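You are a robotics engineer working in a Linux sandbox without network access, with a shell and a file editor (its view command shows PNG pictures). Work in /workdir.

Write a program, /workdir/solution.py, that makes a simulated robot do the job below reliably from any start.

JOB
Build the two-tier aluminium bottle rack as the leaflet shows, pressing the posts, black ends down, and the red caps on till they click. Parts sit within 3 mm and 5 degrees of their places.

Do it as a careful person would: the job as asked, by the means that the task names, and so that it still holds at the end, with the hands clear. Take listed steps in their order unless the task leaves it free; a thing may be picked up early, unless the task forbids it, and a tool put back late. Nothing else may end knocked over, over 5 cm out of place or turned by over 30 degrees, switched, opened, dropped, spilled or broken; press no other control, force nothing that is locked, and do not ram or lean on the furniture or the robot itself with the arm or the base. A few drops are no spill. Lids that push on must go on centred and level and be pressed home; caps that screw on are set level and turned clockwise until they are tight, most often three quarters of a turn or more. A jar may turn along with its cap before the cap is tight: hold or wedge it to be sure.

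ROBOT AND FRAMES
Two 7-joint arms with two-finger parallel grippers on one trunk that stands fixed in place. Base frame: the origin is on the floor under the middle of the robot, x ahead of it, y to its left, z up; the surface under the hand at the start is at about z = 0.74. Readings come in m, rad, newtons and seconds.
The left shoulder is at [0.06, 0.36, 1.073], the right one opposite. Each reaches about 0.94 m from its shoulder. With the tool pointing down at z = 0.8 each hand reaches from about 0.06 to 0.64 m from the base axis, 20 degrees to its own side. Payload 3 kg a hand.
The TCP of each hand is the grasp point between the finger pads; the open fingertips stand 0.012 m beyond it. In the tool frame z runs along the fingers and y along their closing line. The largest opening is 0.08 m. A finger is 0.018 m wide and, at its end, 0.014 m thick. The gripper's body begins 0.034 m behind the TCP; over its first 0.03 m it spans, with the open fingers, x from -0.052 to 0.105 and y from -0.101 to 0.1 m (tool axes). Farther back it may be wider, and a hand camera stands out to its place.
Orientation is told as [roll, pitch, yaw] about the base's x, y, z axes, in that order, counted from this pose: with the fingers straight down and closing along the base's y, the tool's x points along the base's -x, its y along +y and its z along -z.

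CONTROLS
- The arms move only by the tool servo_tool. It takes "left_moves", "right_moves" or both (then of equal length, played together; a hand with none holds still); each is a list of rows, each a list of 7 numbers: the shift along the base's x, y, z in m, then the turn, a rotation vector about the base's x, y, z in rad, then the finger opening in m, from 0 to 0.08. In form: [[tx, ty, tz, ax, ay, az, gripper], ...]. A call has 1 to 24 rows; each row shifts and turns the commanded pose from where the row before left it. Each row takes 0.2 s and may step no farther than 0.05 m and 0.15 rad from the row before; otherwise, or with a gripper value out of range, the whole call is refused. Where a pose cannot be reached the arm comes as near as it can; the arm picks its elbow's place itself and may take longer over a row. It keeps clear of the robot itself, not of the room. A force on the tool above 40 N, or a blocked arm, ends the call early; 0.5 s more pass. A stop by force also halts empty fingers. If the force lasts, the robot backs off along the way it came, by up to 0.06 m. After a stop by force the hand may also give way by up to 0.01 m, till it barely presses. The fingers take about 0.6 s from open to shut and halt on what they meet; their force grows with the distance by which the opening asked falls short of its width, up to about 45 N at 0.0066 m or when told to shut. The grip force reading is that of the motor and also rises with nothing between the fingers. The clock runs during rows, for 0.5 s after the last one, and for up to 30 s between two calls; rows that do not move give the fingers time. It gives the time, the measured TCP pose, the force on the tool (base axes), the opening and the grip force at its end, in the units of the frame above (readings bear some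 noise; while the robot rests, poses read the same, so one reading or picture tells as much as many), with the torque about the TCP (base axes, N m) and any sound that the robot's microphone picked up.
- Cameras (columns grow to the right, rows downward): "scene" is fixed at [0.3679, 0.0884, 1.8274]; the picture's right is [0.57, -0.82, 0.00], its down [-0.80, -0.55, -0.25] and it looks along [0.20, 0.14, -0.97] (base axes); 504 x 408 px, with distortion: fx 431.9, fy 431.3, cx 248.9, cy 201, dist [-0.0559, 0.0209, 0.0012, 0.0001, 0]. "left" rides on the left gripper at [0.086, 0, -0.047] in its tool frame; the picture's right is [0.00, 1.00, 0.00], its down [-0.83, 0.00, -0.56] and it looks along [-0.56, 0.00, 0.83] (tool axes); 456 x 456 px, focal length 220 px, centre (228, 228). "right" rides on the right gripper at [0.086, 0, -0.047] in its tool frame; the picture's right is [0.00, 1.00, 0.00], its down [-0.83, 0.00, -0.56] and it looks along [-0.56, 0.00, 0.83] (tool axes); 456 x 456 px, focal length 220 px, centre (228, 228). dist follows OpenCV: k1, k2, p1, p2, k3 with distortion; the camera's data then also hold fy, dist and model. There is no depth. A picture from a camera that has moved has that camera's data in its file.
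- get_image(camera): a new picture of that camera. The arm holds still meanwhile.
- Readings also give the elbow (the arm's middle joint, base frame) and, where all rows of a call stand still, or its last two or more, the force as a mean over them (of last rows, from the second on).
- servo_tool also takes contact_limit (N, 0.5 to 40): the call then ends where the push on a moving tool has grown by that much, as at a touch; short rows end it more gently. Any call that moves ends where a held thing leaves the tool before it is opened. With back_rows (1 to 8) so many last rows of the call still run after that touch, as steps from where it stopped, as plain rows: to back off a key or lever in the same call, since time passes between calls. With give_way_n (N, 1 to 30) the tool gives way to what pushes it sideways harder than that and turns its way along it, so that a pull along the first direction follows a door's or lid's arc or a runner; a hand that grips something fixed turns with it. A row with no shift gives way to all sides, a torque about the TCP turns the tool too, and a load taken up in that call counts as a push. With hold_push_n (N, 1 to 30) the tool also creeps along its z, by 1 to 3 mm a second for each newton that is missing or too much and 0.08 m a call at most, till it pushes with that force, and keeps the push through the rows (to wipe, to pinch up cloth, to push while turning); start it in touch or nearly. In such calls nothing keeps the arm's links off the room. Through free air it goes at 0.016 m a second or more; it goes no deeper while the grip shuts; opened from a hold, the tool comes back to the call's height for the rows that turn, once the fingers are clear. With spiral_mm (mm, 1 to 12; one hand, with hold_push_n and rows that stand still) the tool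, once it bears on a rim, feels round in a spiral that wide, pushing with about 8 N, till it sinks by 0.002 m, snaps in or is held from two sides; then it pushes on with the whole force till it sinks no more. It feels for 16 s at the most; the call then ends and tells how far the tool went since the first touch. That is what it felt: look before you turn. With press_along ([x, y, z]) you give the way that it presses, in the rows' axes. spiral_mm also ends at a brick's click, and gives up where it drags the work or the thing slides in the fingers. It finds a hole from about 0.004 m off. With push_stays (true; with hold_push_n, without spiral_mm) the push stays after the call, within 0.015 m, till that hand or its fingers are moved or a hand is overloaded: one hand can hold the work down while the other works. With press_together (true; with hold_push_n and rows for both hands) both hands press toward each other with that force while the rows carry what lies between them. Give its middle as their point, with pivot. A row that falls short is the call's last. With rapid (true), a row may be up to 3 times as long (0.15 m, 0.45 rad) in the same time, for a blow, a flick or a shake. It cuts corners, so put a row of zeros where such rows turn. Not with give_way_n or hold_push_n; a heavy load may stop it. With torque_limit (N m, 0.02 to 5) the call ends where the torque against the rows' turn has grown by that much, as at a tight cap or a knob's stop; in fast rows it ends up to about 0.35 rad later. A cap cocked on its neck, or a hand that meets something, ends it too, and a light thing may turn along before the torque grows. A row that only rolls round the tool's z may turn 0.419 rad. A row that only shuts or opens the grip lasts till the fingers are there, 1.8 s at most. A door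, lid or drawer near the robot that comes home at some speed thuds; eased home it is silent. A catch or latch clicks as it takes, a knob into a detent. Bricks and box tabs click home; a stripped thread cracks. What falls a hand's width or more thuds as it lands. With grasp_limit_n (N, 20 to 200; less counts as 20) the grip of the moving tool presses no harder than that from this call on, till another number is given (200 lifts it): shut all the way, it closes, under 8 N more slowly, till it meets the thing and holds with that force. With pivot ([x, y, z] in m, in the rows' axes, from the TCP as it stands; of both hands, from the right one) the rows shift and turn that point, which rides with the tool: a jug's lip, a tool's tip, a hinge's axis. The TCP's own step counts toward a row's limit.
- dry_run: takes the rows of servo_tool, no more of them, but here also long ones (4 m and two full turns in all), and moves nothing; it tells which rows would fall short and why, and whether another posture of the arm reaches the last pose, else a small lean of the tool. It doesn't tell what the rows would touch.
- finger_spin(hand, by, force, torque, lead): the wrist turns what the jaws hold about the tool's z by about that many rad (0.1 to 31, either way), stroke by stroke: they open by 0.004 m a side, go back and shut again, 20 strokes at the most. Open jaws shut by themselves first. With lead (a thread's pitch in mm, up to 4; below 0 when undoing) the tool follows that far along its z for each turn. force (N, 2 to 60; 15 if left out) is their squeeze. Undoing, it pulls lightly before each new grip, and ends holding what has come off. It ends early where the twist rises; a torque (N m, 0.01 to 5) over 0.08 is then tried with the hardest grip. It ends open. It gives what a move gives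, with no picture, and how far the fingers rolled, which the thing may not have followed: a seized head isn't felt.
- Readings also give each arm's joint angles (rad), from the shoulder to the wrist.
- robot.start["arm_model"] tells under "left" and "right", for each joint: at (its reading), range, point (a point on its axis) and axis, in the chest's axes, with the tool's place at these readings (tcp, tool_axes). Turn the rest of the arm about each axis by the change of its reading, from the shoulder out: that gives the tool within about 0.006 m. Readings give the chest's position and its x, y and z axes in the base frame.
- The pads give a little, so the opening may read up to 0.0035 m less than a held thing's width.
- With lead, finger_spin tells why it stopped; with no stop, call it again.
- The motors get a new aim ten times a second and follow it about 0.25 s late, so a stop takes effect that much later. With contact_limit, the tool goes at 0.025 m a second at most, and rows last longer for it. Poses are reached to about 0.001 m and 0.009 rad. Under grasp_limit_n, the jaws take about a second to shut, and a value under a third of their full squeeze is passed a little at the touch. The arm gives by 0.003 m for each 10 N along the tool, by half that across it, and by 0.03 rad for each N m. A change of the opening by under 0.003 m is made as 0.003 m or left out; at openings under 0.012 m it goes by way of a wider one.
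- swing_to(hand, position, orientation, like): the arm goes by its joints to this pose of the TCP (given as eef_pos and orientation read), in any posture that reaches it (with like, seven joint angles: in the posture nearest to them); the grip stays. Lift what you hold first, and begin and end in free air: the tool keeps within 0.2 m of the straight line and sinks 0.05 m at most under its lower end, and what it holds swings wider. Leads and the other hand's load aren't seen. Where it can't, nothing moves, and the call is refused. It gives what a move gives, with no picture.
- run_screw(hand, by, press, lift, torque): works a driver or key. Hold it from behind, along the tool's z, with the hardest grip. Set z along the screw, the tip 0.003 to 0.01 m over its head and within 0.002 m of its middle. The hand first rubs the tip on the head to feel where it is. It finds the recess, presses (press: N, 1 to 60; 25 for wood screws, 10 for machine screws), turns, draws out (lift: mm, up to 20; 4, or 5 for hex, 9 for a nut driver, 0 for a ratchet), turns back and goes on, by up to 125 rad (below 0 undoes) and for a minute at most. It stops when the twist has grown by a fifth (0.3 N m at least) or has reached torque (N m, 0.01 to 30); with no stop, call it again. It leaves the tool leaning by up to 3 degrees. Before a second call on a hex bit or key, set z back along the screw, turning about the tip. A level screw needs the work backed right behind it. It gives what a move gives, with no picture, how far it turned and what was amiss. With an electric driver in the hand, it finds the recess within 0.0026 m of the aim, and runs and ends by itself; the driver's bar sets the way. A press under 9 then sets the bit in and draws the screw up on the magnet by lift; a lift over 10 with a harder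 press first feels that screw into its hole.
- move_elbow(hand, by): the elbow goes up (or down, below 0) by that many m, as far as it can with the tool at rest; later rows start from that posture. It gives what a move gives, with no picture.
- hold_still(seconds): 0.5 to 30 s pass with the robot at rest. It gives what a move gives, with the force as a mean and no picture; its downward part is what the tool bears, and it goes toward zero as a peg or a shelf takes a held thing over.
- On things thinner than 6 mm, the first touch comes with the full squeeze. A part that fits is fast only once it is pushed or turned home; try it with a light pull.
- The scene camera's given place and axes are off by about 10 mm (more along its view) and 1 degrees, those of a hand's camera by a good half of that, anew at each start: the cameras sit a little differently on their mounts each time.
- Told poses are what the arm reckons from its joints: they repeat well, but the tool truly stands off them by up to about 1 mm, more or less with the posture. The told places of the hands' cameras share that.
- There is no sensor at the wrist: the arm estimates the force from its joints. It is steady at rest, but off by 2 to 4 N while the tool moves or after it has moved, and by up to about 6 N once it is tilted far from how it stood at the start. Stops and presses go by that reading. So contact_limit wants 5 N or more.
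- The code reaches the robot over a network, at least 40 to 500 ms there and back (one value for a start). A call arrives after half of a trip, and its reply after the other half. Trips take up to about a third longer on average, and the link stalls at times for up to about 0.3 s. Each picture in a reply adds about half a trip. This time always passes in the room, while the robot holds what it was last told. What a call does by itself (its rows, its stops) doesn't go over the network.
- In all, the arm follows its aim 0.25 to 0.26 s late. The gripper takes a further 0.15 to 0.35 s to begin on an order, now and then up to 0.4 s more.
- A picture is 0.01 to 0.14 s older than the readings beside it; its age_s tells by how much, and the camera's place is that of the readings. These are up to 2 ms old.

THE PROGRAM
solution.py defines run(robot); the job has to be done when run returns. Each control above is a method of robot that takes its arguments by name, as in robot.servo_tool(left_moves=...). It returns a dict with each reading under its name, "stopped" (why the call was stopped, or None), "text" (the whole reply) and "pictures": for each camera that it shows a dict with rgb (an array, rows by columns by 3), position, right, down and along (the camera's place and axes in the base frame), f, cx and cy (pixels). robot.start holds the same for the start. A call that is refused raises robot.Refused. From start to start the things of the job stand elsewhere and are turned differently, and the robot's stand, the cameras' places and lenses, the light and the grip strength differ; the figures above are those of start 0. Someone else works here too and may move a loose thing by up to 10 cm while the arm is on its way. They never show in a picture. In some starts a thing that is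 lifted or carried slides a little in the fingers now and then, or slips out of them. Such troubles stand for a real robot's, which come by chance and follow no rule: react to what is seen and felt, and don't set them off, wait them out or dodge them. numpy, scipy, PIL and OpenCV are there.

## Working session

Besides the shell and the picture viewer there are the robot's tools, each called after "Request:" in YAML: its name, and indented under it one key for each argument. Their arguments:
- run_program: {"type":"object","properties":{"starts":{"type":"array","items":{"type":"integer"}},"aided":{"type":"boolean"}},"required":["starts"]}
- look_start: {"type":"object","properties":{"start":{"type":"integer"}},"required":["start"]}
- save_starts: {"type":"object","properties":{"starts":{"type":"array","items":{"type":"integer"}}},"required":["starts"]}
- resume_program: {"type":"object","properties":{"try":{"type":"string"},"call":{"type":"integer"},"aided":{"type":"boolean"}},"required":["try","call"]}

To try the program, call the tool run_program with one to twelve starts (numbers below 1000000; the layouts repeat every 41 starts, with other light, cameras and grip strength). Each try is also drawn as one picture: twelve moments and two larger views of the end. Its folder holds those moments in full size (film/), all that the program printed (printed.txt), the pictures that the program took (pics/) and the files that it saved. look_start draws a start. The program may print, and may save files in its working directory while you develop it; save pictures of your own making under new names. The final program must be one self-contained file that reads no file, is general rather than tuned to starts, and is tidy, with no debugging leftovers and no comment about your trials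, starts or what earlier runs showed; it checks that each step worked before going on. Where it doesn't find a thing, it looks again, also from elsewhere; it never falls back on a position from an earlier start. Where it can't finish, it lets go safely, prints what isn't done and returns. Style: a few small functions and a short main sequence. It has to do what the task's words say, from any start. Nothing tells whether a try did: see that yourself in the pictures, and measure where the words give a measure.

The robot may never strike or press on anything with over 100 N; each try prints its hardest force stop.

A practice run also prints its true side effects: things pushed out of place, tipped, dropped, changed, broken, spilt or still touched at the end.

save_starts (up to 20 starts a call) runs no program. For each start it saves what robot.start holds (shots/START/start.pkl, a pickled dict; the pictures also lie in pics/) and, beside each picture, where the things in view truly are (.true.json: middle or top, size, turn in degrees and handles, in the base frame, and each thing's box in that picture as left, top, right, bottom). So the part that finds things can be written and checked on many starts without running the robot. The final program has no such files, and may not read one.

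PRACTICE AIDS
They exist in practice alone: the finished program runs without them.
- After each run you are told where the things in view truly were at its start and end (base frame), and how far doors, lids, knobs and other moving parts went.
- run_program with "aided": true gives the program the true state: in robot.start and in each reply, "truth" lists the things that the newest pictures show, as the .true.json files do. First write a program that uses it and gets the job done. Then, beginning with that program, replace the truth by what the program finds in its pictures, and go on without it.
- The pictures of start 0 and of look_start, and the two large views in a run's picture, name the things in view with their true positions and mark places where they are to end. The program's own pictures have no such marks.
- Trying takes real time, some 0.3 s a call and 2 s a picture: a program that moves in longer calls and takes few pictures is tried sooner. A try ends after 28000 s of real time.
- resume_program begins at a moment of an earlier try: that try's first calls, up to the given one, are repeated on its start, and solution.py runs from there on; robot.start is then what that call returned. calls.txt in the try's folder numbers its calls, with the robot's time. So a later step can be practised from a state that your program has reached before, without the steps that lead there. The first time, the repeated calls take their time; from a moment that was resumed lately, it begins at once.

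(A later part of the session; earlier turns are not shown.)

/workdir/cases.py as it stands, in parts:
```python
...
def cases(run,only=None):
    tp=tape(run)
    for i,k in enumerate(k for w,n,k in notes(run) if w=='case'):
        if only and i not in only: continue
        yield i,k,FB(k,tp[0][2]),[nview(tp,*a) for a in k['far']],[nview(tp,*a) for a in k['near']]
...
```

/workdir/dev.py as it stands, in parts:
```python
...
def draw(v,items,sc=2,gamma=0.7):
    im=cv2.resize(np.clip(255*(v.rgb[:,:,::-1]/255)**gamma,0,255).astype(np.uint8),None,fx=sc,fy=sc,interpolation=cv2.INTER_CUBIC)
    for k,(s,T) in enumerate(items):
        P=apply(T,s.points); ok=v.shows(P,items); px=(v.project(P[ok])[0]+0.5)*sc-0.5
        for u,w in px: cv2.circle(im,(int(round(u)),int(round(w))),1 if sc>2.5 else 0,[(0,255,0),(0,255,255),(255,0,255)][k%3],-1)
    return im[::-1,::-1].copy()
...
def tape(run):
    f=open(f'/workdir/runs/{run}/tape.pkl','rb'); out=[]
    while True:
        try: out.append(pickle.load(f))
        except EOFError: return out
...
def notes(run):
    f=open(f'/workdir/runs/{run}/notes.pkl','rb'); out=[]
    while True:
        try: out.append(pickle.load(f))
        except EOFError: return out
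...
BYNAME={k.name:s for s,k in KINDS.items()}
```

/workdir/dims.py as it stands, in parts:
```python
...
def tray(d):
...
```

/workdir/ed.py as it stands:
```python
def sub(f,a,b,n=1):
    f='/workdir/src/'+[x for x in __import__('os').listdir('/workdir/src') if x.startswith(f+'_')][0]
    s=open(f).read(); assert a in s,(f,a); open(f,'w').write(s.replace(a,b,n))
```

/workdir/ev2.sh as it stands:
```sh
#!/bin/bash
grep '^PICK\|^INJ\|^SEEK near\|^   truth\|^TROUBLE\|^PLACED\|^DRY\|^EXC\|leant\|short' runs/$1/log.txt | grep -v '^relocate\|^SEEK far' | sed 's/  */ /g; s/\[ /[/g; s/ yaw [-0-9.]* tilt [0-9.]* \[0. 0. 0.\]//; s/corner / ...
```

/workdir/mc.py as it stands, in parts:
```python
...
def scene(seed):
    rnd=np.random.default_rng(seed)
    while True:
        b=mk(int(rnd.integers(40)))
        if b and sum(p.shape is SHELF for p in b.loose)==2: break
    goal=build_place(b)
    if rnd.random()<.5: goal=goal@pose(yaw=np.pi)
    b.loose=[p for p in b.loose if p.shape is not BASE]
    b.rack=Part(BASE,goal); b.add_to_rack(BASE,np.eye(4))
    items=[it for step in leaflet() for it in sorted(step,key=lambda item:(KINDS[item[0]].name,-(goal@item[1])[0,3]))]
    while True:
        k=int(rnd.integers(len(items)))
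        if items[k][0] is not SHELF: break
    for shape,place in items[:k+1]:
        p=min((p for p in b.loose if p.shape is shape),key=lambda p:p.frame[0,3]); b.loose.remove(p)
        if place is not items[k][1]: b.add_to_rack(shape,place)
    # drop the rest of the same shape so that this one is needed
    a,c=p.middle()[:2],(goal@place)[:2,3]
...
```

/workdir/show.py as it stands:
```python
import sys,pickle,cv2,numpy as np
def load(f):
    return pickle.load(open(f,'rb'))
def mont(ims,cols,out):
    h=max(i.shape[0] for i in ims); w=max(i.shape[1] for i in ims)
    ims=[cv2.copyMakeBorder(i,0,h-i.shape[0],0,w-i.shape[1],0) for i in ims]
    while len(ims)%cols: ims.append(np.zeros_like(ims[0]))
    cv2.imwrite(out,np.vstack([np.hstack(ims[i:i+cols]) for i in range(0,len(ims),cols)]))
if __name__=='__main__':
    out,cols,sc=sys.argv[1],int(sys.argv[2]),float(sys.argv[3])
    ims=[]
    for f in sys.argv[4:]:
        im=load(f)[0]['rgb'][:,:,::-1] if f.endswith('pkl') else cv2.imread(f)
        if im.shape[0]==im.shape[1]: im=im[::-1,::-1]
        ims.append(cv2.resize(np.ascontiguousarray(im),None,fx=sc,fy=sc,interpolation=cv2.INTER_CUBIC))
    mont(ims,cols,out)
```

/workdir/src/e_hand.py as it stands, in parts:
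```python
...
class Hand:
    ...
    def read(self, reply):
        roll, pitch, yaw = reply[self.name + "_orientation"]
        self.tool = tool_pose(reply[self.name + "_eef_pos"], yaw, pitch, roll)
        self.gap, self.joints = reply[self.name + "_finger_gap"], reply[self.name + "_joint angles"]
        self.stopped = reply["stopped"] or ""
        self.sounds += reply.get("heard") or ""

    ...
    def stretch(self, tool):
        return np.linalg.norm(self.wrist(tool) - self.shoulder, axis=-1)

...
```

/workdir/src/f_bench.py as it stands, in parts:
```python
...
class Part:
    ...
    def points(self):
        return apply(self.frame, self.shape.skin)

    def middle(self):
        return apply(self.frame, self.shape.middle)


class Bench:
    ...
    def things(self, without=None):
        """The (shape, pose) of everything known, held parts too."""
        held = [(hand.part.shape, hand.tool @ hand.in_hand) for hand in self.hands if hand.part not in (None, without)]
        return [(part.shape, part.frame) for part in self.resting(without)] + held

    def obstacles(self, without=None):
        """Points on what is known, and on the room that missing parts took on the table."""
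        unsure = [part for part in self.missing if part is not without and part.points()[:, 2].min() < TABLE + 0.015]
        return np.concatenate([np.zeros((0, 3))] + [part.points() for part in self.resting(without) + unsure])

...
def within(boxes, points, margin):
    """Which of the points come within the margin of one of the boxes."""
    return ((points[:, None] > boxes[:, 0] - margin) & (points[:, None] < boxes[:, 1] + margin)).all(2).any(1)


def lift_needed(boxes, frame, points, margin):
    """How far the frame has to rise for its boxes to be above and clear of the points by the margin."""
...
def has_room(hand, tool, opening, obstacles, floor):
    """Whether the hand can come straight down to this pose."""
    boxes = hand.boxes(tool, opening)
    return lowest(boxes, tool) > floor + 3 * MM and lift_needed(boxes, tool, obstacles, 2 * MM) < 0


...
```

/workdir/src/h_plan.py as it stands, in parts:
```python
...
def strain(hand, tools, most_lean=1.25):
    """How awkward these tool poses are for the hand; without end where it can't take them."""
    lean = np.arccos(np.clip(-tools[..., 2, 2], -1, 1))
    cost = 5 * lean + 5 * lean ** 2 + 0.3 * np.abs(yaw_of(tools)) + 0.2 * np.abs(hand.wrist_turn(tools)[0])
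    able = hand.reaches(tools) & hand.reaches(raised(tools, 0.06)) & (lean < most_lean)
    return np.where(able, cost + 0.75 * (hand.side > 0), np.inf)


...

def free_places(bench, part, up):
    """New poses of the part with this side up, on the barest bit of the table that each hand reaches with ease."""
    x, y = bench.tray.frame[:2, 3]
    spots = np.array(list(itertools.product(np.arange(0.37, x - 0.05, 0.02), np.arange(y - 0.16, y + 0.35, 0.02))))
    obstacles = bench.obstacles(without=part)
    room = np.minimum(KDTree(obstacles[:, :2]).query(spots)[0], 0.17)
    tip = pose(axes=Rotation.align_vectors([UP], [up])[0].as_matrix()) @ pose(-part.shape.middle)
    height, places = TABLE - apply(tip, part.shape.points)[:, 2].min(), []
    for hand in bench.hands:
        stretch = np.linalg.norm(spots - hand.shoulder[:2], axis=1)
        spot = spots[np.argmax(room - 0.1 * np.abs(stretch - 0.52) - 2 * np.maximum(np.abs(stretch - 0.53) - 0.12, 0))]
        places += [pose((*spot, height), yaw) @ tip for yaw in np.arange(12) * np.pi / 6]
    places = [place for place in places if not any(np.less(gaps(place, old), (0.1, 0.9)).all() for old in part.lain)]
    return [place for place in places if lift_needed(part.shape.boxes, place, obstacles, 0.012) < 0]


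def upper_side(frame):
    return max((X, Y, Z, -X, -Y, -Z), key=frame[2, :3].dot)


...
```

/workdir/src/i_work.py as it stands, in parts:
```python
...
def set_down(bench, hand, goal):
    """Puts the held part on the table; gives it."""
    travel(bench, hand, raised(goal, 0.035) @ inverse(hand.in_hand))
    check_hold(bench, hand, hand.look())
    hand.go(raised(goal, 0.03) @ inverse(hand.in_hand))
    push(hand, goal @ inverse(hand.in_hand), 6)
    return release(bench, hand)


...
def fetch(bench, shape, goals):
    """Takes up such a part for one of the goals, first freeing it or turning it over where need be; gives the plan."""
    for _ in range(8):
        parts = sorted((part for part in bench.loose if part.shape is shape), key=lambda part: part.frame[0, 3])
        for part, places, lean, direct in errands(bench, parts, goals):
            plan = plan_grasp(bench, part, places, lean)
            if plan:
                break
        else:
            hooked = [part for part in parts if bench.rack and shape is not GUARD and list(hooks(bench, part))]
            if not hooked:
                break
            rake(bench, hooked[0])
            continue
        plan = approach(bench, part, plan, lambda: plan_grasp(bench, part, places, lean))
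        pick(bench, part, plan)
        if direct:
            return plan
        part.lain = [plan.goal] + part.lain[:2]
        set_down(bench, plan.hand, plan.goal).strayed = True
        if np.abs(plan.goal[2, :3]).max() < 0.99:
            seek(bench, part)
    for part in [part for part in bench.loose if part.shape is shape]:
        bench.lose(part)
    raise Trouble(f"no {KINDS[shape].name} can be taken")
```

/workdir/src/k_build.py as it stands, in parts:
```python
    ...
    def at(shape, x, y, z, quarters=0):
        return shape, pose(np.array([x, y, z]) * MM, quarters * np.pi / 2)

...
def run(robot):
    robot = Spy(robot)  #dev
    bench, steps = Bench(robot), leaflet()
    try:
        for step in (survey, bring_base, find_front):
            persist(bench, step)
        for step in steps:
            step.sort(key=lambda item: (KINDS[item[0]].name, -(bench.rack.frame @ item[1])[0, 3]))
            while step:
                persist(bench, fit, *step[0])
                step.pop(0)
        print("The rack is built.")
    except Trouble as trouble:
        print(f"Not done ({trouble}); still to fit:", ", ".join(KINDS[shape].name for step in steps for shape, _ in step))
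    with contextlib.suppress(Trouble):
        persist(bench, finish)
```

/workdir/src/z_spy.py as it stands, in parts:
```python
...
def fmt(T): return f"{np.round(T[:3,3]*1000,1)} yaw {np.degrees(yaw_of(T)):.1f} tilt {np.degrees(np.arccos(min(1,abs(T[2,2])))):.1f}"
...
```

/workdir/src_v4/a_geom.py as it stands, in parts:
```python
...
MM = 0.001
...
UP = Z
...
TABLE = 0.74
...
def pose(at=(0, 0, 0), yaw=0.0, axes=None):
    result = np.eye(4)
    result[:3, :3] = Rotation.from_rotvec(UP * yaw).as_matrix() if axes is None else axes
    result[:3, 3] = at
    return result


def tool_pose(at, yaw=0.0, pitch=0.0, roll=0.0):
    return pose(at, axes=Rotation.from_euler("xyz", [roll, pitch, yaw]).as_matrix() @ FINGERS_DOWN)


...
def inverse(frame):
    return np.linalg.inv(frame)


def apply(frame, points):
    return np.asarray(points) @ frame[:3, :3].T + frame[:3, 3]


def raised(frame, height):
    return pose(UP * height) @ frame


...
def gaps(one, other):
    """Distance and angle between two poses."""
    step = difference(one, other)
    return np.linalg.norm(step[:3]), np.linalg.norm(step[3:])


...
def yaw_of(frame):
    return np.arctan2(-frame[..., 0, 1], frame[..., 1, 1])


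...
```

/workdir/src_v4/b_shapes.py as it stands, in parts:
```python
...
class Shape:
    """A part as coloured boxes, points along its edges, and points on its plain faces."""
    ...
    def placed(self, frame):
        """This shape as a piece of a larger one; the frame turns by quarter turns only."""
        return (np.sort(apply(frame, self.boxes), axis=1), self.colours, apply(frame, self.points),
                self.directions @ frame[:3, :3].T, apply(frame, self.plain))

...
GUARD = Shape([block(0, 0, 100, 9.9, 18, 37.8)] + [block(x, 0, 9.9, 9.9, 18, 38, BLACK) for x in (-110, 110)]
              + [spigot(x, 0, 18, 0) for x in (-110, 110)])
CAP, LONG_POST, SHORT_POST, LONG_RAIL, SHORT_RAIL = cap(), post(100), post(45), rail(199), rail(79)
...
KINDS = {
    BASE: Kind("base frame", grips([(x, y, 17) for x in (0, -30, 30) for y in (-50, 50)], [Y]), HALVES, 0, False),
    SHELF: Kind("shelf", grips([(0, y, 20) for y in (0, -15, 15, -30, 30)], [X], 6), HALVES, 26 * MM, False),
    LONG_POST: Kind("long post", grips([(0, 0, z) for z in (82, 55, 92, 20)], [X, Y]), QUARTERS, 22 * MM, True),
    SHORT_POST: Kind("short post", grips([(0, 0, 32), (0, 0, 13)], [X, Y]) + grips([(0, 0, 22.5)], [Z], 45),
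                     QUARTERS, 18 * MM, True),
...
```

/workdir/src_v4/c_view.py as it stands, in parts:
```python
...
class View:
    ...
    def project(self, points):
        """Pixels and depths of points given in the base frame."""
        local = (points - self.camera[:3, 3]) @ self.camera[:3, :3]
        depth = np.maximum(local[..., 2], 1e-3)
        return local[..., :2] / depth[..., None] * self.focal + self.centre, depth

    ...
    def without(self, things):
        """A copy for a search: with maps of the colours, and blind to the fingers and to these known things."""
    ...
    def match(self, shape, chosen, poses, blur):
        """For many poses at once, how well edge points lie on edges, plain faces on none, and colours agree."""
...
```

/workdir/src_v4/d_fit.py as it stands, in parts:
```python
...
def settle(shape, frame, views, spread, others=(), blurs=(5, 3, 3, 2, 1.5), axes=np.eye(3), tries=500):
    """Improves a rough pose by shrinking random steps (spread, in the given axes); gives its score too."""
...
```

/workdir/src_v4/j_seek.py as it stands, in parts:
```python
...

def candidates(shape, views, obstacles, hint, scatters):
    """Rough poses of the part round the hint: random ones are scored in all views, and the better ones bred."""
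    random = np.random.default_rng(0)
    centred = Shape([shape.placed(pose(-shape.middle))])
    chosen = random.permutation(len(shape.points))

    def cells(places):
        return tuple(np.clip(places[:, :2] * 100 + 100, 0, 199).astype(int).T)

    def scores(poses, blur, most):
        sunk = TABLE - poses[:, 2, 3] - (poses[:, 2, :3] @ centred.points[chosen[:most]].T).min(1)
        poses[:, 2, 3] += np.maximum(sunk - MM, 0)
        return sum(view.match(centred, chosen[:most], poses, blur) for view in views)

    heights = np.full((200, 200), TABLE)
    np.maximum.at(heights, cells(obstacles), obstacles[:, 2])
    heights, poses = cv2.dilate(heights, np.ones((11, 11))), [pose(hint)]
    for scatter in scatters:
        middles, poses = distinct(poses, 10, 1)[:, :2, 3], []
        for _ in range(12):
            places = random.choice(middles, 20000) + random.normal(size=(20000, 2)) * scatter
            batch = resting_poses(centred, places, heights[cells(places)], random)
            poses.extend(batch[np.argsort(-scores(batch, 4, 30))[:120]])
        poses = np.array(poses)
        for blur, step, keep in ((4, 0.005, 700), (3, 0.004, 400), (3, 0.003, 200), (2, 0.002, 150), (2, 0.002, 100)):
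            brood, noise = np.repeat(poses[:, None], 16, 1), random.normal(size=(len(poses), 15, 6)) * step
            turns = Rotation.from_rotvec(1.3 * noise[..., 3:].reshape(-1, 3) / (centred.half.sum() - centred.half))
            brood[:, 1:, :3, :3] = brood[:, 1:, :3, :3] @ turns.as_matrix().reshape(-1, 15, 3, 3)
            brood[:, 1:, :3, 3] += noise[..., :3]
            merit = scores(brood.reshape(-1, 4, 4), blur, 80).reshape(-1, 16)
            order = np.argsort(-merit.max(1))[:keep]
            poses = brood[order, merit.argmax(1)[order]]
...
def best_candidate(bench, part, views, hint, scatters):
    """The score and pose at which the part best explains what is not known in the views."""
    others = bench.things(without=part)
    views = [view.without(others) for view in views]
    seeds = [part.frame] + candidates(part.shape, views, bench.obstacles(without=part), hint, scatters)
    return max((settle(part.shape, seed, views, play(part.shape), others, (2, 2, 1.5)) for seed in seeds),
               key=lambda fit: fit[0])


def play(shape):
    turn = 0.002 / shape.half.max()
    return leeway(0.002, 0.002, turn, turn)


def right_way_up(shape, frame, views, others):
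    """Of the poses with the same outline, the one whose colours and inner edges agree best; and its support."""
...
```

Request:
run_program:
  starts: [1,2,3]
  aided: true

```text
start 1: the program ran to its end; ended at 851 s after 440 calls; force stops 0; side effects: rack guard is still touched; picture: runs/025_start1/film.png
truly, at the start (base frame, m): rack base frame middle [0.691, 0.21, 0.765], turned -170.0 degrees; rack shelf middle [0.56, 0.477, 0.768], turned 157.0 degrees; rack shelf middle [0.792, 0.492, 0.773], turned -89.0 degrees; corner joint middle [0.723, -0.021, 0.775], turned -93.0 degrees; corner joint middle [0.72, -0.083, 0.775], turned -93.0 degrees; corner joint middle [0.716, -0.145, 0.775], turned -93.0 degrees; corner joint middle [0.713, -0.207, 0.775], turned -93.0 degrees; long rail middle [0.619, -0.086, 0.754], turned -93.0 degrees; short rail middle [0.669, -0.029, 0.754], turned -93.0 degrees; long rail middle [0.572, -0.083, 0.754], turned -93.0 degrees; short rail middle [0.663, -0.148, 0.754], turned -93.0 degrees; back guard rail middle [0.765, -0.116, 0.763], turned -93.0 degrees; long post middle [0.823, -0.006, 0.794], turned -93.0 degrees; long post middle [0.82, -0.051, 0.794], turned -93.0 degrees; long post middle [0.818, -0.096, 0.794], turned -93.0 degrees; long post middle [0.816, -0.141, 0.794], turned -93.0 degrees
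truly, at the end (base frame, m): rack base frame middle [0.447, 0.083, 0.765], turned -90.0 degrees; rack shelf middle [0.447, 0.083, 0.779], turned 90.0 degrees; rack shelf middle [0.792, 0.492, 0.773], turned -89.0 degrees; corner joint middle [0.404, -0.02, 0.879], turned -1.0 degrees; corner joint middle [0.404, 0.187, 0.879], turned -90.0 degrees; corner joint middle [0.489, -0.02, 0.879], turned 90.0 degrees; corner joint middle [0.49, 0.186, 0.879], turned 180.0 degrees; long rail middle [0.397, 0.083, 0.878], turned -90.0 degrees; short rail middle [0.541, 0.04, 0.75], turned -118.0 degrees; long rail middle [0.497, 0.083, 0.878], turned -90.0 degrees; short rail middle [0.446, 0.193, 0.878], turned 180.0 degrees; back guard rail middle [0.637, 0.16, 0.93], turned 0.0 degrees; long post middle [0.396, -0.027, 0.818], turned -90.0 degrees; long post middle [0.496, -0.027, 0.818], turned -90.0 degrees; long post middle [0.497, 0.193, 0.818], turned -90.0 degrees; short post middle [0.814, -0.186, 0.766], turned -93.0 degrees
Trouble: chucked
Trouble: chucked
Trouble: the right hand did not get where it should
Trouble: the right hand did not get where it should
Trouble: the right hand did not get where it should
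Trouble: the right hand did not get where it should
Trouble: the right hand did not get where it should
Trouble: the right hand did not get where it should
Not done (gave up after several tries); still to fit: short rail, shelf, red cap, red cap, short post, short post, guard rail
Trouble: the right hand did not get where it should
Trouble: the right hand did not get where it should
Trouble: the right hand did not get where it should
Trouble: the right hand did not get where it should
Trouble: the right hand did not get where it should
Trouble: the right hand did not get where it should
Trouble: the right hand did not get where it should

start 2: the program ran to its end; ended at 3174 s after 1485 calls; force stops 0; side effects: none; picture: runs/025_start2/film.png
truly, at the start (base frame, m): rack base frame middle [0.711, 0.254, 0.765], turned -106.0 degrees; rack shelf middle [0.631, 0.545, 0.773], turned -90.0 degrees; rack shelf middle [0.797, 0.567, 0.773], turned -98.0 degrees; corner joint middle [0.709, 0.02, 0.775], turned -90.0 degrees; corner joint middle [0.709, -0.042, 0.775], turned -90.0 degrees; corner joint middle [0.709, -0.104, 0.775], turned -90.0 degrees; corner joint middle [0.709, -0.166, 0.775], turned -90.0 degrees; long rail middle [0.609, -0.049, 0.754], turned -90.0 degrees; short rail middle [0.656, 0.01, 0.754], turned -90.0 degrees; long rail middle [0.562, -0.049, 0.754], turned -90.0 degrees; short rail middle [0.656, -0.11, 0.754], turned -90.0 degrees; back guard rail middle [0.756, -0.072, 0.763], turned -90.0 degrees; long post middle [0.808, 0.041, 0.794], turned -90.0 degrees; long post middle [0.808, -0.004, 0.794], turned -90.0 degrees; long post middle [0.808, -0.049, 0.794], turned -90.0 degrees; long post middle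 [0.808, -0.094, 0.794], turned -90.0 degrees
truly, at the end (base frame, m): rack base frame middle [0.436, 0.129, 0.765], turned -90.0 degrees; rack shelf middle [0.437, 0.129, 0.779], turned -90.0 degrees; rack shelf middle [0.797, 0.567, 0.773], turned -98.0 degrees; corner joint middle [0.479, 0.026, 0.879], turned 89.0 degrees; short rail middle [0.444, 0.083, 0.778], turned -107.0 degrees; back guard rail middle [0.756, -0.072, 0.763], turned -90.0 degrees; long post middle [0.485, 0.019, 0.818], turned -90.0 degrees; long post middle [0.385, 0.019, 0.818], turned -90.0 degrees; red end cap middle [0.639, -0.181, 0.755], turned -90.0 degrees; short post middle [0.808, -0.184, 0.766], turned -90.0 degrees; red end cap middle [0.579, -0.18, 0.755], turned -90.0 degrees; yellow t-shirt middle [0.643, -0.37, 0.772], its own corners (two of the hem, then the upper outer ends) [[0.564, -0.375, 0.741], [0.636, -0.367, 0.741], [0.693, -0.469, 0.741], [0.588, -0.294, 0.741]], the middle of its top edge [0.727, -0.393, 0.745], 20% lying open; blue shelf tray middle [0.705, 0.545, 0.749], turned -90.0 degrees
Trouble: chucked
Trouble: chucked
The short rail can't be found.
Trouble: no short rail can be taken
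The short rail can't be found.
Trouble: no short rail can be taken
The short rail can't be found.
Trouble: no short rail can be taken
The short rail can't be found.
Trouble: no short rail can be taken
The short rail can't be found.
Trouble: no short rail can be taken
The short rail can't be found.
Trouble: no short rail can be taken
Not done (gave up after several tries); still to fit: short rail, shelf, red cap, red cap, short post, short post, guard rail

start 3: the program ran to its end; ended at 1596 s after 717 calls; force stops 0; side effects: none; picture: runs/025_start3/film.png
truly, at the start (base frame, m): rack base frame middle [0.651, 0.284, 0.765], turned -106.0 degrees; rack shelf middle [0.555, 0.602, 0.773], turned -106.0 degrees; rack shelf middle [0.731, 0.631, 0.773], turned -92.0 degrees; corner joint middle [0.67, 0.066, 0.775], turned -92.0 degrees; corner joint middle [0.668, 0.004, 0.775], turned -92.0 degrees; corner joint middle [0.666, -0.058, 0.775], turned -92.0 degrees; corner joint middle [0.664, -0.12, 0.775], turned -92.0 degrees; long rail middle [0.568, -0.001, 0.754], turned -92.0 degrees; short rail middle [0.616, 0.058, 0.754], turned -92.0 degrees; long rail middle [0.521, 0.001, 0.754], turned -92.0 degrees; short rail middle [0.613, -0.062, 0.754], turned -92.0 degrees; back guard rail middle [0.714, -0.027, 0.763], turned -92.0 degrees; long post middle [0.769, 0.084, 0.794], turned -92.0 degrees; long post middle [0.768, 0.039, 0.794], turned -92.0 degrees; long post middle [0.767, -0.006, 0.794], turned -92.0 degrees; long post middle [0.765, -0.051, 0.794], turned -92.0 degrees
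truly, at the end (base frame, m): rack base frame middle [0.392, 0.172, 0.765], turned -90.0 degrees; rack shelf middle [0.392, 0.171, 0.779], turned -90.0 degrees; rack shelf middle [0.731, 0.631, 0.773], turned -92.0 degrees; corner joint middle [0.348, 0.069, 0.879], turned 0.0 degrees; corner joint middle [0.35, 0.275, 0.879], turned -90.0 degrees; corner joint middle [0.435, 0.069, 0.879], turned 90.0 degrees; corner joint middle [0.436, 0.275, 0.879], turned 180.0 degrees; long rail middle [0.342, 0.172, 0.878], turned -90.0 degrees; short rail middle [0.485, 0.116, 0.75], turned -90.0 degrees; long rail middle [0.443, 0.172, 0.878], turned -91.0 degrees; short rail middle [0.393, 0.282, 0.878], turned 180.0 degrees; back guard rail middle [0.37, -0.088, 0.759], turned -120.0 degrees; long post middle [0.343, 0.282, 0.818], turned -90.0 degrees; long post middle [0.342, 0.062, 0.818], turned -90.0 degrees; long post middle [0.443, 0.281, 0.818], turned -90.0 degrees; long post middle [0.442, 0.061, 0.818], turned -91.0 degrees
Trouble: chucked
Trouble: chucked
Trouble: no short rail can be taken
Trouble: no short rail can be taken
Trouble: no short rail can be taken
Trouble: no short rail can be taken
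Trouble: no short rail can be taken
Trouble: no short rail can be taken
Not done (gave up after several tries); still to fit: short rail, shelf, red cap, red cap, short post, short post, guard rail
```

```bash
cd /workdir; for s in 1 2 3; do echo "== $s"; ./ev2.sh 025_start$s 150 | awk '/INJ/{f=1} f' | head -24; done; grep -n -B6 -m1 'did not get' runs/025_start1/log.txt | cut -c1-420
```

```text
== 1
INJECTED DROP
TROUBLE chucked
SEEK near 6 0.61 0.78 [441.9 117.6 790.7] yaw -119.7 tilt 0.4 [-0.01 -0. 1. ]
PICK long rail right [25. 0. 22.]  0.0 0.0 goal [497.5 82.7 868.1] yaw -90.4 tilt 0.2
PLACED long rail [-0.1 -0.1 -0.8 4.3 -0.7 -2. ] ''
PICK long rail right [25. 0. 15.5]  0.0 0.0 goal [397.4 83.5 868.3] yaw -90.3 tilt 0.1
PLACED long rail [0.2 0.4 0.1 0.8 0.6 0.6] ''
PICK short rail right [0. 0. 15.5]  0.0 0.0 goal [447.6 193. 867.5] yaw 179.8 tilt 0.2
PLACED short rail [-0.2 0.1 -0.7 -0.9 1.6 0.2] ''
PICK short rail right [0. 0. 15.5]  0.0 0.0 goal [446.6 31.4 905. ] yaw -81.6 tilt 0.2
INJECTED DROP
TROUBLE chucked
SEEK near 6 0.72 0.76 [457.8 32.1 777.3] yaw 115.8 tilt 88.9 [-0.01 -1. 0.02]
 truth [0.457, 0.032, 0.778] -81.0 0
PICK guard rail right [60. 0. 29.]  0.1 0.24 goal [541.8 32.2 787.1] yaw -0.0 tilt 8.0
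T: right hand did not get where it should
T: right hand did not get where it should
T: right hand did not get where it should
T: right hand did not get where it should
T: right hand did not get where it should
T: right hand did not get where it should
T: right hand did not get where it should
T: right hand did not get where it should
T: right hand did not get where it should
== 2
INJECTED DROP
TROUBLE chucked
SEEK near 6 0.58 0.76 [446.8 181.1 790.6] yaw -81.7 tilt 0.2 [-0. 0. 1.]
PICK long rail right [25. 0. 22.]  0.0 0.0 goal [486.2 129.4 868.7] yaw -90.4 tilt 0.2
PLACED long rail [0.3 0.7 -0. -3.7 0.6 -2.8] ''
PICK long rail right [25. 0. 15.5]  0.0 0.0 goal [386.4 129.9 868.4] yaw -90.3 tilt 0.1
PLACED long rail [-0.1 0.2 -0.5 1.5 1.7 -1.1] ''
PICK short rail right [0. 0. 15.5]  0.0 0.01 goal [436.5 239.7 868.3] yaw 179.8 tilt 0.3
PLACED short rail [-0. -0.4 -0.7 0.6 -1.5 3.6] ''
PICK short rail right [0. 0. 15.5]  0.0 0.01 goal [435.7 88.4 904.9] yaw -112.3 tilt 0.4
INJECTED DROP
TROUBLE chucked
SEEK near 6 0.57 0.26 [404.4 88.5 759.4] yaw -114.7 tilt 54.1 [-0.07 -0.81 -0.59]
 truth [0.444, 0.083, 0.778] -107.0 90
SEEK near 6 0.54 0.26 [410.4 86.5 758.3] yaw 82.8 tilt 10.4 [-0.11 -0.14 0.98]
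 truth [0.444, 0.083, 0.778] -107.0 90
SEEK near 5 0.49 0.44 [889. 243.9 759.4] yaw 75.8 tilt 34.0 [0.1 0.55 -0.83]
 truth [0.436, 0.239, 0.878] 179.0 0
SEEK near 6 0.36 0.28 [527.7 -162.7 746.7] yaw -168.9 tilt 89.8 [-0.03 1. 0. ]
 truth [0.444, 0.083, 0.778] -107.0 90
SEEK near 6 0.29 0.19 [548.5 631.2 748.9] yaw -121.7 tilt 76.9 [-0.16 -0.96 -0.23]
 truth [0.436, 0.239, 0.878] 179.0 0
TROUBLE no short rail can be taken
SEEK near 6 0.46 0.43 [443.5 84.2 783. ] yaw 25.4 tilt 78.8 [-0.21 -0.96 -0.19]
== 3
INJECTED DROP
TROUBLE chucked
SEEK near 6 0.79 0.86 [413.8 260.9 777.6] yaw -73.4 tilt 90.0 [1. 0.01 0. ]
PICK long rail right [25. 0. 22.]  0.0 0.0 goal [442. 169.9 868.7] yaw -90.6 tilt 0.2
PLACED long rail [0. -0. -0.9 10.7 8.5 0.3] ''
PICK long rail right [25. 0. 15.5]  0.0 0.0 goal [341.6 171. 868.9] yaw -90.6 tilt 0.2
PLACED long rail [-0.2 0.3 -1.4 7.7 -3. 0.3] ''
PICK short rail right [0. 0. 15.5]  0.0 0.0 goal [393. 280.1 868.4] yaw 179.4 tilt 0.2
PLACED short rail [0.3 0.2 -1. -5.9 2.4 4. ] ''
PICK short rail right [0. 0. 15.5]  0.0 0.0 goal [391.1 128.2 906.3] yaw -99.8 tilt 0.2
INJECTED DROP
TROUBLE chucked
SEEK near 6 0.47 0.31 [385.6 126.2 755.7] yaw 17.6 tilt 87.4 [-0.08 1. 0.05]
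 truth [0.401, 0.126, 0.778] -100.0 90
SEEK near 6 0.73 0.79 [400.4 125.2 777.8] yaw 32.4 tilt 89.3 [-0.01 1. 0.01]
 truth [0.401, 0.126, 0.778] -100.0 90
PICK guard rail right [60. 0. 29.]  0.1 0.24 goal [482.5 103.2 787.2] yaw -15.0 tilt 8.0
SEEK near 6 0.63 0.7 [484.5 114.4 751.4] yaw -90.4 tilt 5.2 [0.01 0.09 -1. ]
 truth [0.485, 0.116, 0.75] -90.0 180
TROUBLE no short rail can be taken
SEEK near 6 0.66 0.76 [484.2 114.5 750.5] yaw 89.7 tilt 0.7 [-0. -0.01 -1. ]
 truth [0.485, 0.116, 0.75] -90.0 180
TROUBLE no short rail can be taken
SEEK near 6 0.69 0.74 [484.1 114.3 750.2] yaw 89.8 tilt 0.5 [-0. -0.01 -1. ]
908-   tier 0.73 [-1.   1.   3.7  0.3 28.7  6.2]
909-hold 0.73 [ -0.4   1.3   0.3   1.1 -11.3   2.2]
910-  move right [654.6  32.6 822.8] yaw -179.7 tilt 14.0 err [ 0.3  0.4 -0.8  0.7  6.4 -0.2] gap 0.0197 {'contact_limit': 9} #413 t=797.3 F=[-1.2, 0.9, -1.4] 
911-  move right [758.6  32.9 807.8] yaw -179.7 tilt 14.2 err [ 0.3  0.7 -0.3  0.7  2.4  0.8] gap 0.02 {'contact_limit': 9} #414 t=803.0 F=[-0.8, 0.8, -1.7] 
912-  move right [758.6  32.  865.9] yaw -179.6 tilt 14.2 err [ 0.3 -0.2 -0.   0.7  2.4  1.8] gap 0.02  #415 t=804.9 F=[0.4, 0.9, -1.1] 
913-  move right [697.  159.6 936.5] yaw -179.7 tilt 6.2 err [-54.1 -44.    1.8   3.    2.5   1.1] gap 0.0197  #416 t=808.1 F=[0.3, 1.7, -0.9] 
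914:TROUBLE the right hand did not get where it should
```

```bash
cd /workdir && cat > t30.py <<'E'
from cases import *
tp=tape('025_start1')
i,k,b,far,near=list(cases('025_start1'))[-1]
g=next(p for p in b.loose if p.shape is GUARD); b.loose.remove(g)
w,n,h=[x for x in notes('025_start1') if x[0]=='hold' and x[1]<414][-1]
r=tp[n-1][2]; ro,pi,ya=r['right_orientation']; T=tool_pose(r['right_eef_pos'],ya,pi,ro)
hand=b.right; hand.read(tp[415][2]); hand.part=g; hand.in_hand=inverse(T)@h['frame']
for F in free_places(b,g,Z):
    t=F@inverse(hand.in_hand); print(np.round(t[:3,3],3),round(yaw_of(t),1),strain(hand,t).round(1),round(hand.stretch(t),3),round(hand.stretch(raised(t,.17)),3),has_room(hand,t,0.03,b.obstacles(),TABLE))
print(tp[416][1]['right_moves'][-1],tp[416][2]['text'][-300:],tp[416][2]['right_joint angles'])
E
python3 t30.py 2>&1 | cut -c1-400
```

```text
[0.75 0.2  0.77] -3.1 inf 0.793 0.789 True
[0.74 0.23 0.77] -2.6 inf 0.802 0.797 True
[0.72 0.26 0.77] -2.1 inf 0.801 0.796 True
[0.69 0.27 0.77] -1.6 inf 0.79 0.786 True
[0.66 0.26 0.77] -1.0 inf 0.772 0.769 True
[0.64 0.23 0.77] -0.5 inf 0.752 0.75 True
[0.63 0.2  0.77] 0.0 inf 0.735 0.734 True
[0.64 0.17 0.77] 0.5 inf 0.727 0.726 True
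[0.66 0.15 0.77] 1.1 inf 0.728 0.727 True
[0.69 0.14 0.77] 1.6 inf 0.739 0.738 True
[0.72 0.15 0.77] 2.1 inf 0.757 0.755 True
[0.74 0.17 0.77] 2.6 inf 0.777 0.773 True
[0.019302901990828514, 0.01574764984235047, -0.0007896241289910844, 4.944371455396119e-18, 1.3835511851214298e-17, 2.4585840782947656e-18, 0.0] ght hand out of reach, approached as far as the arm can: row 12 (row 12: the arm is stretched; short by 0.02 m and 0.0 rad)
right joints allow a turn about the tool's z of: [4.538, -1.222]
chest position: [0.0002, -0.0001, 1.073]
chest axes: [[1.0, 0.0, -0.0001], [0.0, 1.0, 0.0], [0.0001, 0.0, 1.0]] [0.635, 1.234, 0.232, 0.471, -0.291, 1.367, -2.395]
```

```bash
cd /workdir && cat >> t30.py <<'E'
bench=b; x, y = bench.tray.frame[:2, 3]
spots = np.array(list(itertools.product(np.arange(0.37, x - 0.05, 0.02), np.arange(y - 0.16, y + 0.35, 0.02))))
obstacles = bench.obstacles(without=g)
room = np.minimum(KDTree(obstacles[:, :2]).query(spots)[0], 0.17)
for hand in bench.hands:
    stretch = np.linalg.norm(spots - hand.shoulder[:2], axis=1)
    j=np.argmax(room - 0.1 * np.abs(stretch - 0.52) - 2 * np.maximum(np.abs(stretch - 0.53) - 0.12, 0)); print(spots[j],room[j],stretch[j],hand.shoulder)
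print(fmt(b.tray.frame),fmt(b.rack.frame),[(p.name,np.round(p.middle(),2)) for p in b.loose])
E
python3 t30.py 2>&1 | tail -3 | cut -c1-600; grep -n 'move right' runs/025_start1/log.txt | sed -n '/#41[5-9]\|#42[0-3]/p' | cut -c1-150
```

```text
[0.69 0.2 ] 0.17 0.6489757136643125 [0.06 0.36 1.07]
[ 0.43 -0.16] 0.11175340318856741 0.42233201310083734 [ 0.06 -0.36  1.07]
[ 765.6 -116.3  743.7] yaw -93.3 tilt 0.1 [447.5  83.1 739.9] yaw -90.5 tilt 0.2 [('short post', array([ 0.81, -0.19,  0.77])), ('red cap', array([ 0.64, -0.22,  0.76])), ('red cap', array([ 0.58, -0.22,  0.76])), ('shelf', array([0.79, 0.49, 0.78])), ('short post', array([0.44, 0.12, 0.79]))]
912:  move right [758.6  32.  865.9] yaw -179.6 tilt 14.2 err [ 0.3 -0.2 -0.   0.7  2.4  1.8] gap 0.02  #415 t=804.9 F=[0.4, 0.9, -1.1] 
913:  move right [697.  159.6 936.5] yaw -179.7 tilt 6.2 err [-54.1 -44.    1.8   3.    2.5   1.1] gap 0.0197  #416 t=808.1 F=[0.3, 1.7, -0.9] 
915:  move right [695.6 158.6 960.5] yaw -179.6 tilt 6.4 err [ -1.4  -1.  -16.    2.   -3.    0.2] gap 0.0197  #417 t=809.6 F=[-0.9, 1.3, -1.3] 
916:  move right [698.1 160.4 934.8] yaw -179.7 tilt 6.6 err [-53.  -43.2   0.1   3.   -4.5   0.1] gap 0.0197  #418 t=811.6 F=[0.6, 0.6, -0.2] 
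918:  move right [695.9 158.9 957.7] yaw -179.7 tilt 6.6 err [ -2.2  -1.5 -17.1  -0.    0.    0. ] gap 0.0197  #419 t=813.1 F=[-1.4, 0.8, -1.4] 
919:  move right [697.5 160.3 935.3] yaw -179.7 tilt 6.5 err [-53.6 -43.3   0.6   3.   -2.5   0.1] gap 0.0197  #420 t=815.1 F=[-1.3, 2.4, -2.3] 
921:  move right [696.3 158.7 959.6] yaw -179.7 tilt 6.6 err [ -1.2  -1.6 -15.7   2.   -2.    0.2] gap 0.0197  #421 t=816.6 F=[0.1, 1.3, -1.8] 
922:  move right [697.6 160.5 935. ] yaw -179.7 tilt 6.5 err [-53.5 -43.1   0.3   3.   -2.5   0.1] gap 0.0197  #422 t=818.7 F=[-0.6, 1.2, -0.9] 
924:  move right [696.2 158.7 958.1] yaw -179.7 tilt 6.5 err [ -1.4  -1.8 -16.9  -0.   -0.    0. ] gap 0.0197  #423 t=820.2 F=[-1.0, 2.1, -1.0] 
```

```bash
cd /workdir && cat >> t30.py <<'E'
print('---')
for yaw in np.arange(6)*np.pi/6:
    F=pose((0.43,-0.16,TABLE),yaw); l=lift_needed(GUARD.boxes,F,obstacles,0.012)
    m=within(GUARD.boxes,apply(inverse(F),obstacles),0.012); print(round(yaw,2),l,np.round(obstacles[m][:1],3))
print(len(free_places(b,g,Z)))
E
python3 t30.py 2>&1 | sed -n '/^---/,$p' | cut -c1-200
```

```text
---
0.0 0.023750183776981987 [[ 0.54 -0.14  0.75]]
0.52 0.02368325123284873 [[ 0.55 -0.1   0.75]]
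1.05 0.021211187966351675 [[ 0.48 -0.04  0.76]]
1.57 0.15615991856738773 [[ 0.41 -0.04  0.74]]
2.09 -1.0 []
2.62 0.023805960897093054 [[ 0.54 -0.2   0.75]]
12
```

```bash
cd /workdir && python3 - <<'E'
from ed import sub
s=open('src/h_plan.py').read()
i=s.index('def free_places('); j=s.index('def upper_side(')
s=s[:i]+'''def free_places(bench, part, up):
    """New poses of the part with this side up, on the barest bit of the table that each hand reaches with ease."""
    shape, (x, y), obstacles = part.shape, bench.tray.frame[:2, 3], bench.obstacles(without=part)
    spots = np.array(list(itertools.product(np.arange(0.37, x - 0.05, 0.02), np.arange(y - 0.16, y + 0.35, 0.02))))
    tip = pose(axes=Rotation.align_vectors([UP], [up])[0].as_matrix()) @ pose(-shape.middle)
    tip, plan_view, places = raised(tip, TABLE - apply(tip, shape.points)[:, 2].min()), KDTree(obstacles[:, :2]), []
    for hand, yaw in itertools.product(bench.hands, np.arange(12) * np.pi / 6):
        frame, stretch = pose(yaw=yaw) @ tip, np.linalg.norm(spots - hand.shoulder[:2], axis=1)
        ends = spots[:, None] + apply(frame, shape.middle + np.outer((-1, 0, 1), X * shape.half))[:, :2]
        room = np.minimum(plan_view.query(ends)[0], ends[..., 0] - 0.2).min(1).clip(max=0.17)
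        spot = spots[np.argmax(room - 0.1 * np.abs(stretch - 0.52) - 2 * np.maximum(np.abs(stretch - 0.53) - 0.12, 0))]
        places.append(pose((*spot, 0)) @ frame)
    places = [place for place in places if not any(np.less(gaps(place, old), (0.1, 0.9)).all() for old in part.lain)]
    return [place for place in places if lift_needed(shape.boxes, place, obstacles, 0.012) < 0]


'''+s[j:]
open('src/h_plan.py','w').write(s)
sub('i','''        part.lain = [plan.goal] + part.lain[:2]
''','')
sub('i','''    """Puts the held part on the table; gives it."""
''','''    """Puts the held part on the table; gives it."""
    hand.part.lain = [goal] + hand.part.lain[:2]
''')
sub('j','''    def scores(poses, blur, most):
        sunk = TABLE - poses[:, 2, 3] - (poses[:, 2, :3] @ centred.points[chosen[:most]].T).min(1)
''','''    def height_map(points):
        heights = np.full((200, 200), TABLE)
        np.maximum.at(heights, cells(points), points[:, 2])
        return heights

    def scores(poses, blur, most):
        sunk = ground[cells(poses[:, :2, 3])] - poses[:, 2, 3] - (poses[:, 2, :3] @ centred.points[chosen[:most]].T).min(1)
''')
sub('j','''    heights = np.full((200, 200), TABLE)
    np.maximum.at(heights, cells(obstacles), obstacles[:, 2])
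    heights, poses = cv2.dilate(heights, np.ones((11, 11))), [pose(hint)]
''','''    ground = cv2.erode(height_map(obstacles[obstacles[:, 2] < TABLE + 0.032]), np.ones((5, 5)))
    heights, poses = cv2.dilate(height_map(obstacles), np.ones((11, 11))), [pose(hint)]
''')
sub('k','''step.sort(key=lambda item: (KINDS[item[0]].name, -(bench.rack.frame @ item[1])[0, 3]))''','''step.sort(key=lambda item: (item[0].half.max(), -(bench.rack.frame @ item[1])[0, 3]))''')
for f in ('plan_all.py','mc.py'):
    s=open(f).read(); s=s.replace('KINDS[item[0]].name','item[0].half.max()'); open(f,'w').write(s)
E
cat > t31.py <<'E'
from cases import *
import dev
dev.log=lambda *a:None
for a in sys.argv[1:]:
    run,*only=a.split(':')
    for i,k,b,far,near in cases(run,[int(x) for x in only]):
        if k['kind']=='rack' or not near: continue
        p=Part(BYNAME[k['kind']],k['last']); t0=time.time()
        sc,F=best_candidate(b,p,far,k['hint'],(0.08,0.008)); m1=apply(F,p.shape.middle); p.frame=F
        sc2,F=best_candidate(b,p,near,m1,(0.006,)); sup,F=right_way_up(p.shape,F,near,b.things())
        t=k['truth']; m=apply(F,p.shape.middle)
        print(run,i,k['kind'],f'{sc:.2f} {sc2:.2f} {sup:.2f}','vs old',round(1000*np.linalg.norm(m-apply(k['found'],p.shape.middle))),'vs truth',t and (round(1000*np.linalg.norm(m1-t['centre'])),round(1000*np.linalg.norm(m-t['centre']))),f'{time.time()-t0:.0f}s',flush=True)
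E
(timeout 570 python3 t31.py 025_start2:0:1:2 025_start3:0:1:2:3 024_start22 > p1.txt 2>&1 & timeout 570 python3 t31.py 024_start19:0:1:2:3 024_start36:0:1:2:3 024_start39:0:1 025_start1 > p2.txt 2>&1; wait); cat p1.txt p2.txt
```

```text
025_start2 0 short post 0.60 0.56 0.77 vs old 0 vs truth None 18s
025_start2 1 short rail 0.46 0.42 0.31 vs old 21 vs truth (58, 26) 17s
025_start2 2 short rail 0.55 0.46 0.30 vs old 7 vs truth (44, 44) 17s
025_start3 0 short post 0.75 0.79 0.86 vs old 0 vs truth None 17s
025_start3 1 short rail 0.67 0.58 0.76 vs old 36 vs truth (54, 57) 18s
025_start3 2 short rail 0.74 0.76 0.80 vs old 0 vs truth (2, 1) 18s
025_start3 3 short rail 0.67 0.64 0.70 vs old 0 vs truth (2, 2) 17s
024_start22 0 base frame 0.71 0.75 0.80 vs old 0 vs truth (3, 3) 21s
024_start22 1 shelf 0.88 0.89 0.88 vs old 0 vs truth (2, 2) 21s
024_start22 2 long post 0.56 0.58 0.79 vs old 0 vs truth (5, 2) 19s
024_start22 3 long rail 0.72 0.71 0.87 vs old 0 vs truth (2, 2) 21s
024_start22 4 long rail 0.89 0.87 0.73 vs old 0 vs truth (2, 2) 18s
024_start22 5 short rail 0.62 0.72 0.80 vs old 0 vs truth (2, 2) 15s
024_start22 6 red cap 0.70 0.69 0.70 vs old 0 vs truth None 16s
024_start22 7 red cap 0.73 0.68 0.70 vs old 0 vs truth None 17s
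024_start19 0 long post 0.73 0.72 0.74 vs old 0 vs truth (2, 1) 18s
024_start19 1 short rail 0.56 0.43 0.37 vs old 6 vs truth (35, 38) 17s
024_start19 2 short rail 0.86 0.75 0.80 vs old 0 vs truth (2, 1) 16s
024_start19 3 short rail 0.73 0.72 0.81 vs old 0 vs truth (1, 1) 17s
024_start36 0 shelf 0.89 0.88 0.86 vs old 0 vs truth (2, 2) 20s
024_start36 1 long post 0.34 0.42 0.75 vs old 0 vs truth (3, 2) 19s
024_start36 2 shelf 0.87 0.89 0.86 vs old 0 vs truth (2, 2) 20s
024_start36 3 red cap 0.60 0.72 0.77 vs old 0 vs truth None 19s
024_start39 0 long rail 0.78 0.76 0.75 vs old 0 vs truth (1, 1) 19s
024_start39 1 short post 0.58 0.66 0.73 vs old 0 vs truth None 17s
025_start1 0 short post 0.67 0.62 0.79 vs old 0 vs truth None 18s
025_start1 1 short rail 0.71 0.72 0.76 vs old 0 vs truth (2, 1) 18s
```

```bash
cd /workdir && cat > t32.py <<'E'
from cases import *
import dev
dev.log=lambda *a:None
ims=[]
for run,idx in (('025_start2',1),('025_start3',1)):
    i,k,b,far,near=next(cases(run,[idx])); p=Part(SHORT_RAIL,k['last']); t=k['truth']
    sc,F=best_candidate(b,p,far,k['hint'],(0.08,0.008))
    T=pose(t['centre'],np.radians(t['yaw']))@pose(-SHORT_RAIL.middle)
    V=[v.without(b.things()) for v in far]
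    s2,T=settle(SHORT_RAIL,T,V,play(SHORT_RAIL),b.things(),(2,2,1.5))
    ch=np.arange(0,len(SHORT_RAIL.points),3)
    print(run,sc,fmt(F@pose(SHORT_RAIL.middle)),'| true',s2,[np.round([v.match(SHORT_RAIL,ch,x[None],3)[0] for v in V],2) for x in (F,T)])
    for v in far: 
        im=draw(v,[(SHORT_RAIL,T),(SHORT_RAIL,F)],sc=1.5); c=((455-v.project(apply(T,SHORT_RAIL.middle))[0])*1.5).astype(int); im=cv2.copyMakeBorder(im,120,120,120,120,0); ims.append(im[c[1]:c[1]+240,c[0]:c[0]+240])
mont(ims,6,'m.jpg')
E
python3 t32.py
```

```text
025_start2 0.4617982099336831 [389.3  90.3 758.9] yaw 100.3 tilt 75.2 | true 0.635235188195308 [array([0.54, 0.49, 0.63, 0.66, 0.71, 0.55], dtype=float32), array([ 0.44,  0.5 ,  0.82, -0.  ,  0.57,  0.22], dtype=float32)]
025_start3 0.6691600296060343 [351.9 123.4 756.6] yaw 64.4 tilt 55.8 | true 0.6435530485723866 [array([0.45, 0.53, 0.43, 0.4 , 0.67, 0.57], dtype=float32), array([ 0.3 ,  0.64,  0.87, -0.04,  0.67,  0.19], dtype=float32)]
```

View /workdir/m.jpg

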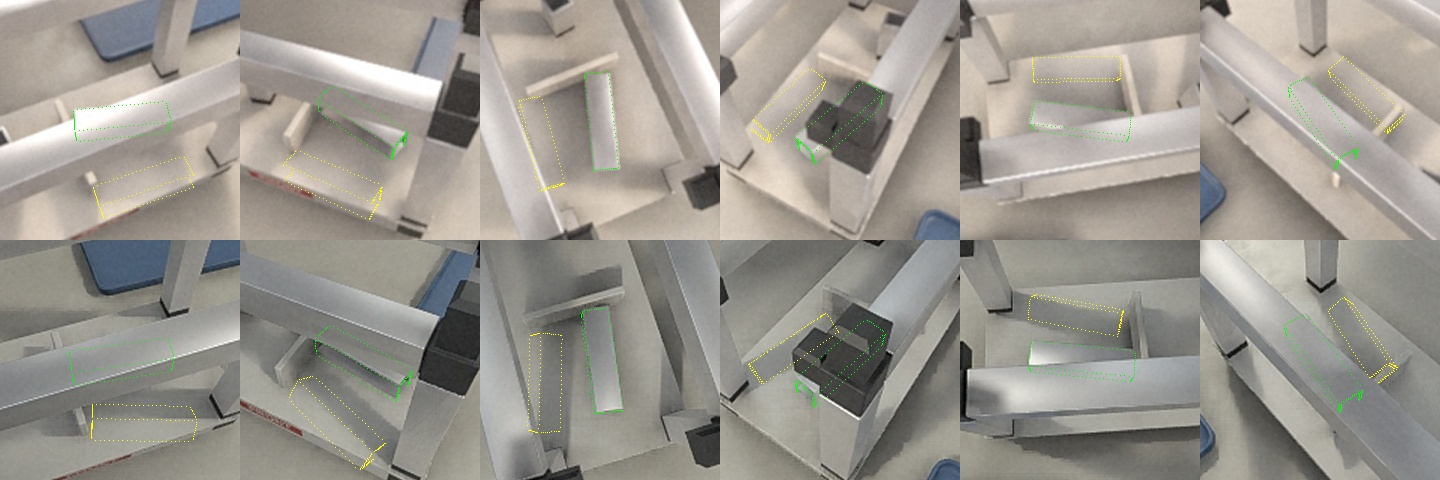

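```bash
cd /workdir && python3 - <<'E'
from ed import sub
s=open('src/j_seek.py').read()
i=s.index('def candidates('); j=s.index('    for scatter in scatters:')
s=s[:i]+'''def cells(places):
    return tuple(np.clip(places[:, :2] * 200 + 200, 0, 399).astype(int).T)


def height_map(points):
    """The height of the highest point in each cell of the table."""
    heights = np.full((400, 400), TABLE)
    np.maximum.at(heights, cells(points), points[:, 2])
    return cv2.morphologyEx(heights, cv2.MORPH_CLOSE, np.ones((3, 3)))


def candidates(bench, part, views, hint, scatters):
    """Rough poses of the part round the hint: random ones are scored in all views, and the better ones bred."""
    shape, random = part.shape, np.random.default_rng(0)
    centred, chosen = Shape([shape.placed(pose(-shape.middle))]), random.permutation(len(shape.points))
    rack = bench.rack.points() if bench.rack not in (None, part) else np.zeros((0, 3))
    ground = height_map(rack[rack[:, 2] < TABLE + 0.032]) + shape.half.min()

    def scores(poses, blur, most):
        on_table = TABLE - (poses[:, 2, :3] @ centred.points[chosen[:most]].T).min(1)
        poses[:, 2, 3] = np.maximum(poses[:, 2, 3], np.maximum(on_table, ground[cells(poses[:, :2, 3])]) - MM)
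        return sum(view.match(centred, chosen[:most], poses, blur) for view in views)

    heights, poses = cv2.dilate(height_map(bench.obstacles(without=part)), np.ones((21, 21))), [pose(hint)]
'''+s[j:]
open('src/j_seek.py','w').write(s)
sub('j','candidates(part.shape, views, bench.obstacles(without=part), hint, scatters)','candidates(bench, part, views, hint, scatters)')
E
(timeout 570 python3 t31.py 025_start2:0:1:2 025_start3:0:1:2:3 024_start22 > p1.txt 2>&1 & timeout 570 python3 t31.py 024_start19:0:1:2:3 024_start36:0:1:2:3 024_start39:0:1 025_start1 > p2.txt 2>&1; wait); cat p1.txt p2.txt | grep -v 'vs old 0 '
```

```text
025_start2 1 short rail 0.46 0.41 0.34 vs old 25 vs truth (40, 22) 19s
025_start2 2 short rail 0.55 0.46 0.30 vs old 7 vs truth (44, 44) 19s
025_start3 1 short rail 0.67 0.58 0.76 vs old 36 vs truth (54, 57) 20s
024_start19 1 short rail 0.56 0.43 0.37 vs old 6 vs truth (35, 38) 20s
```

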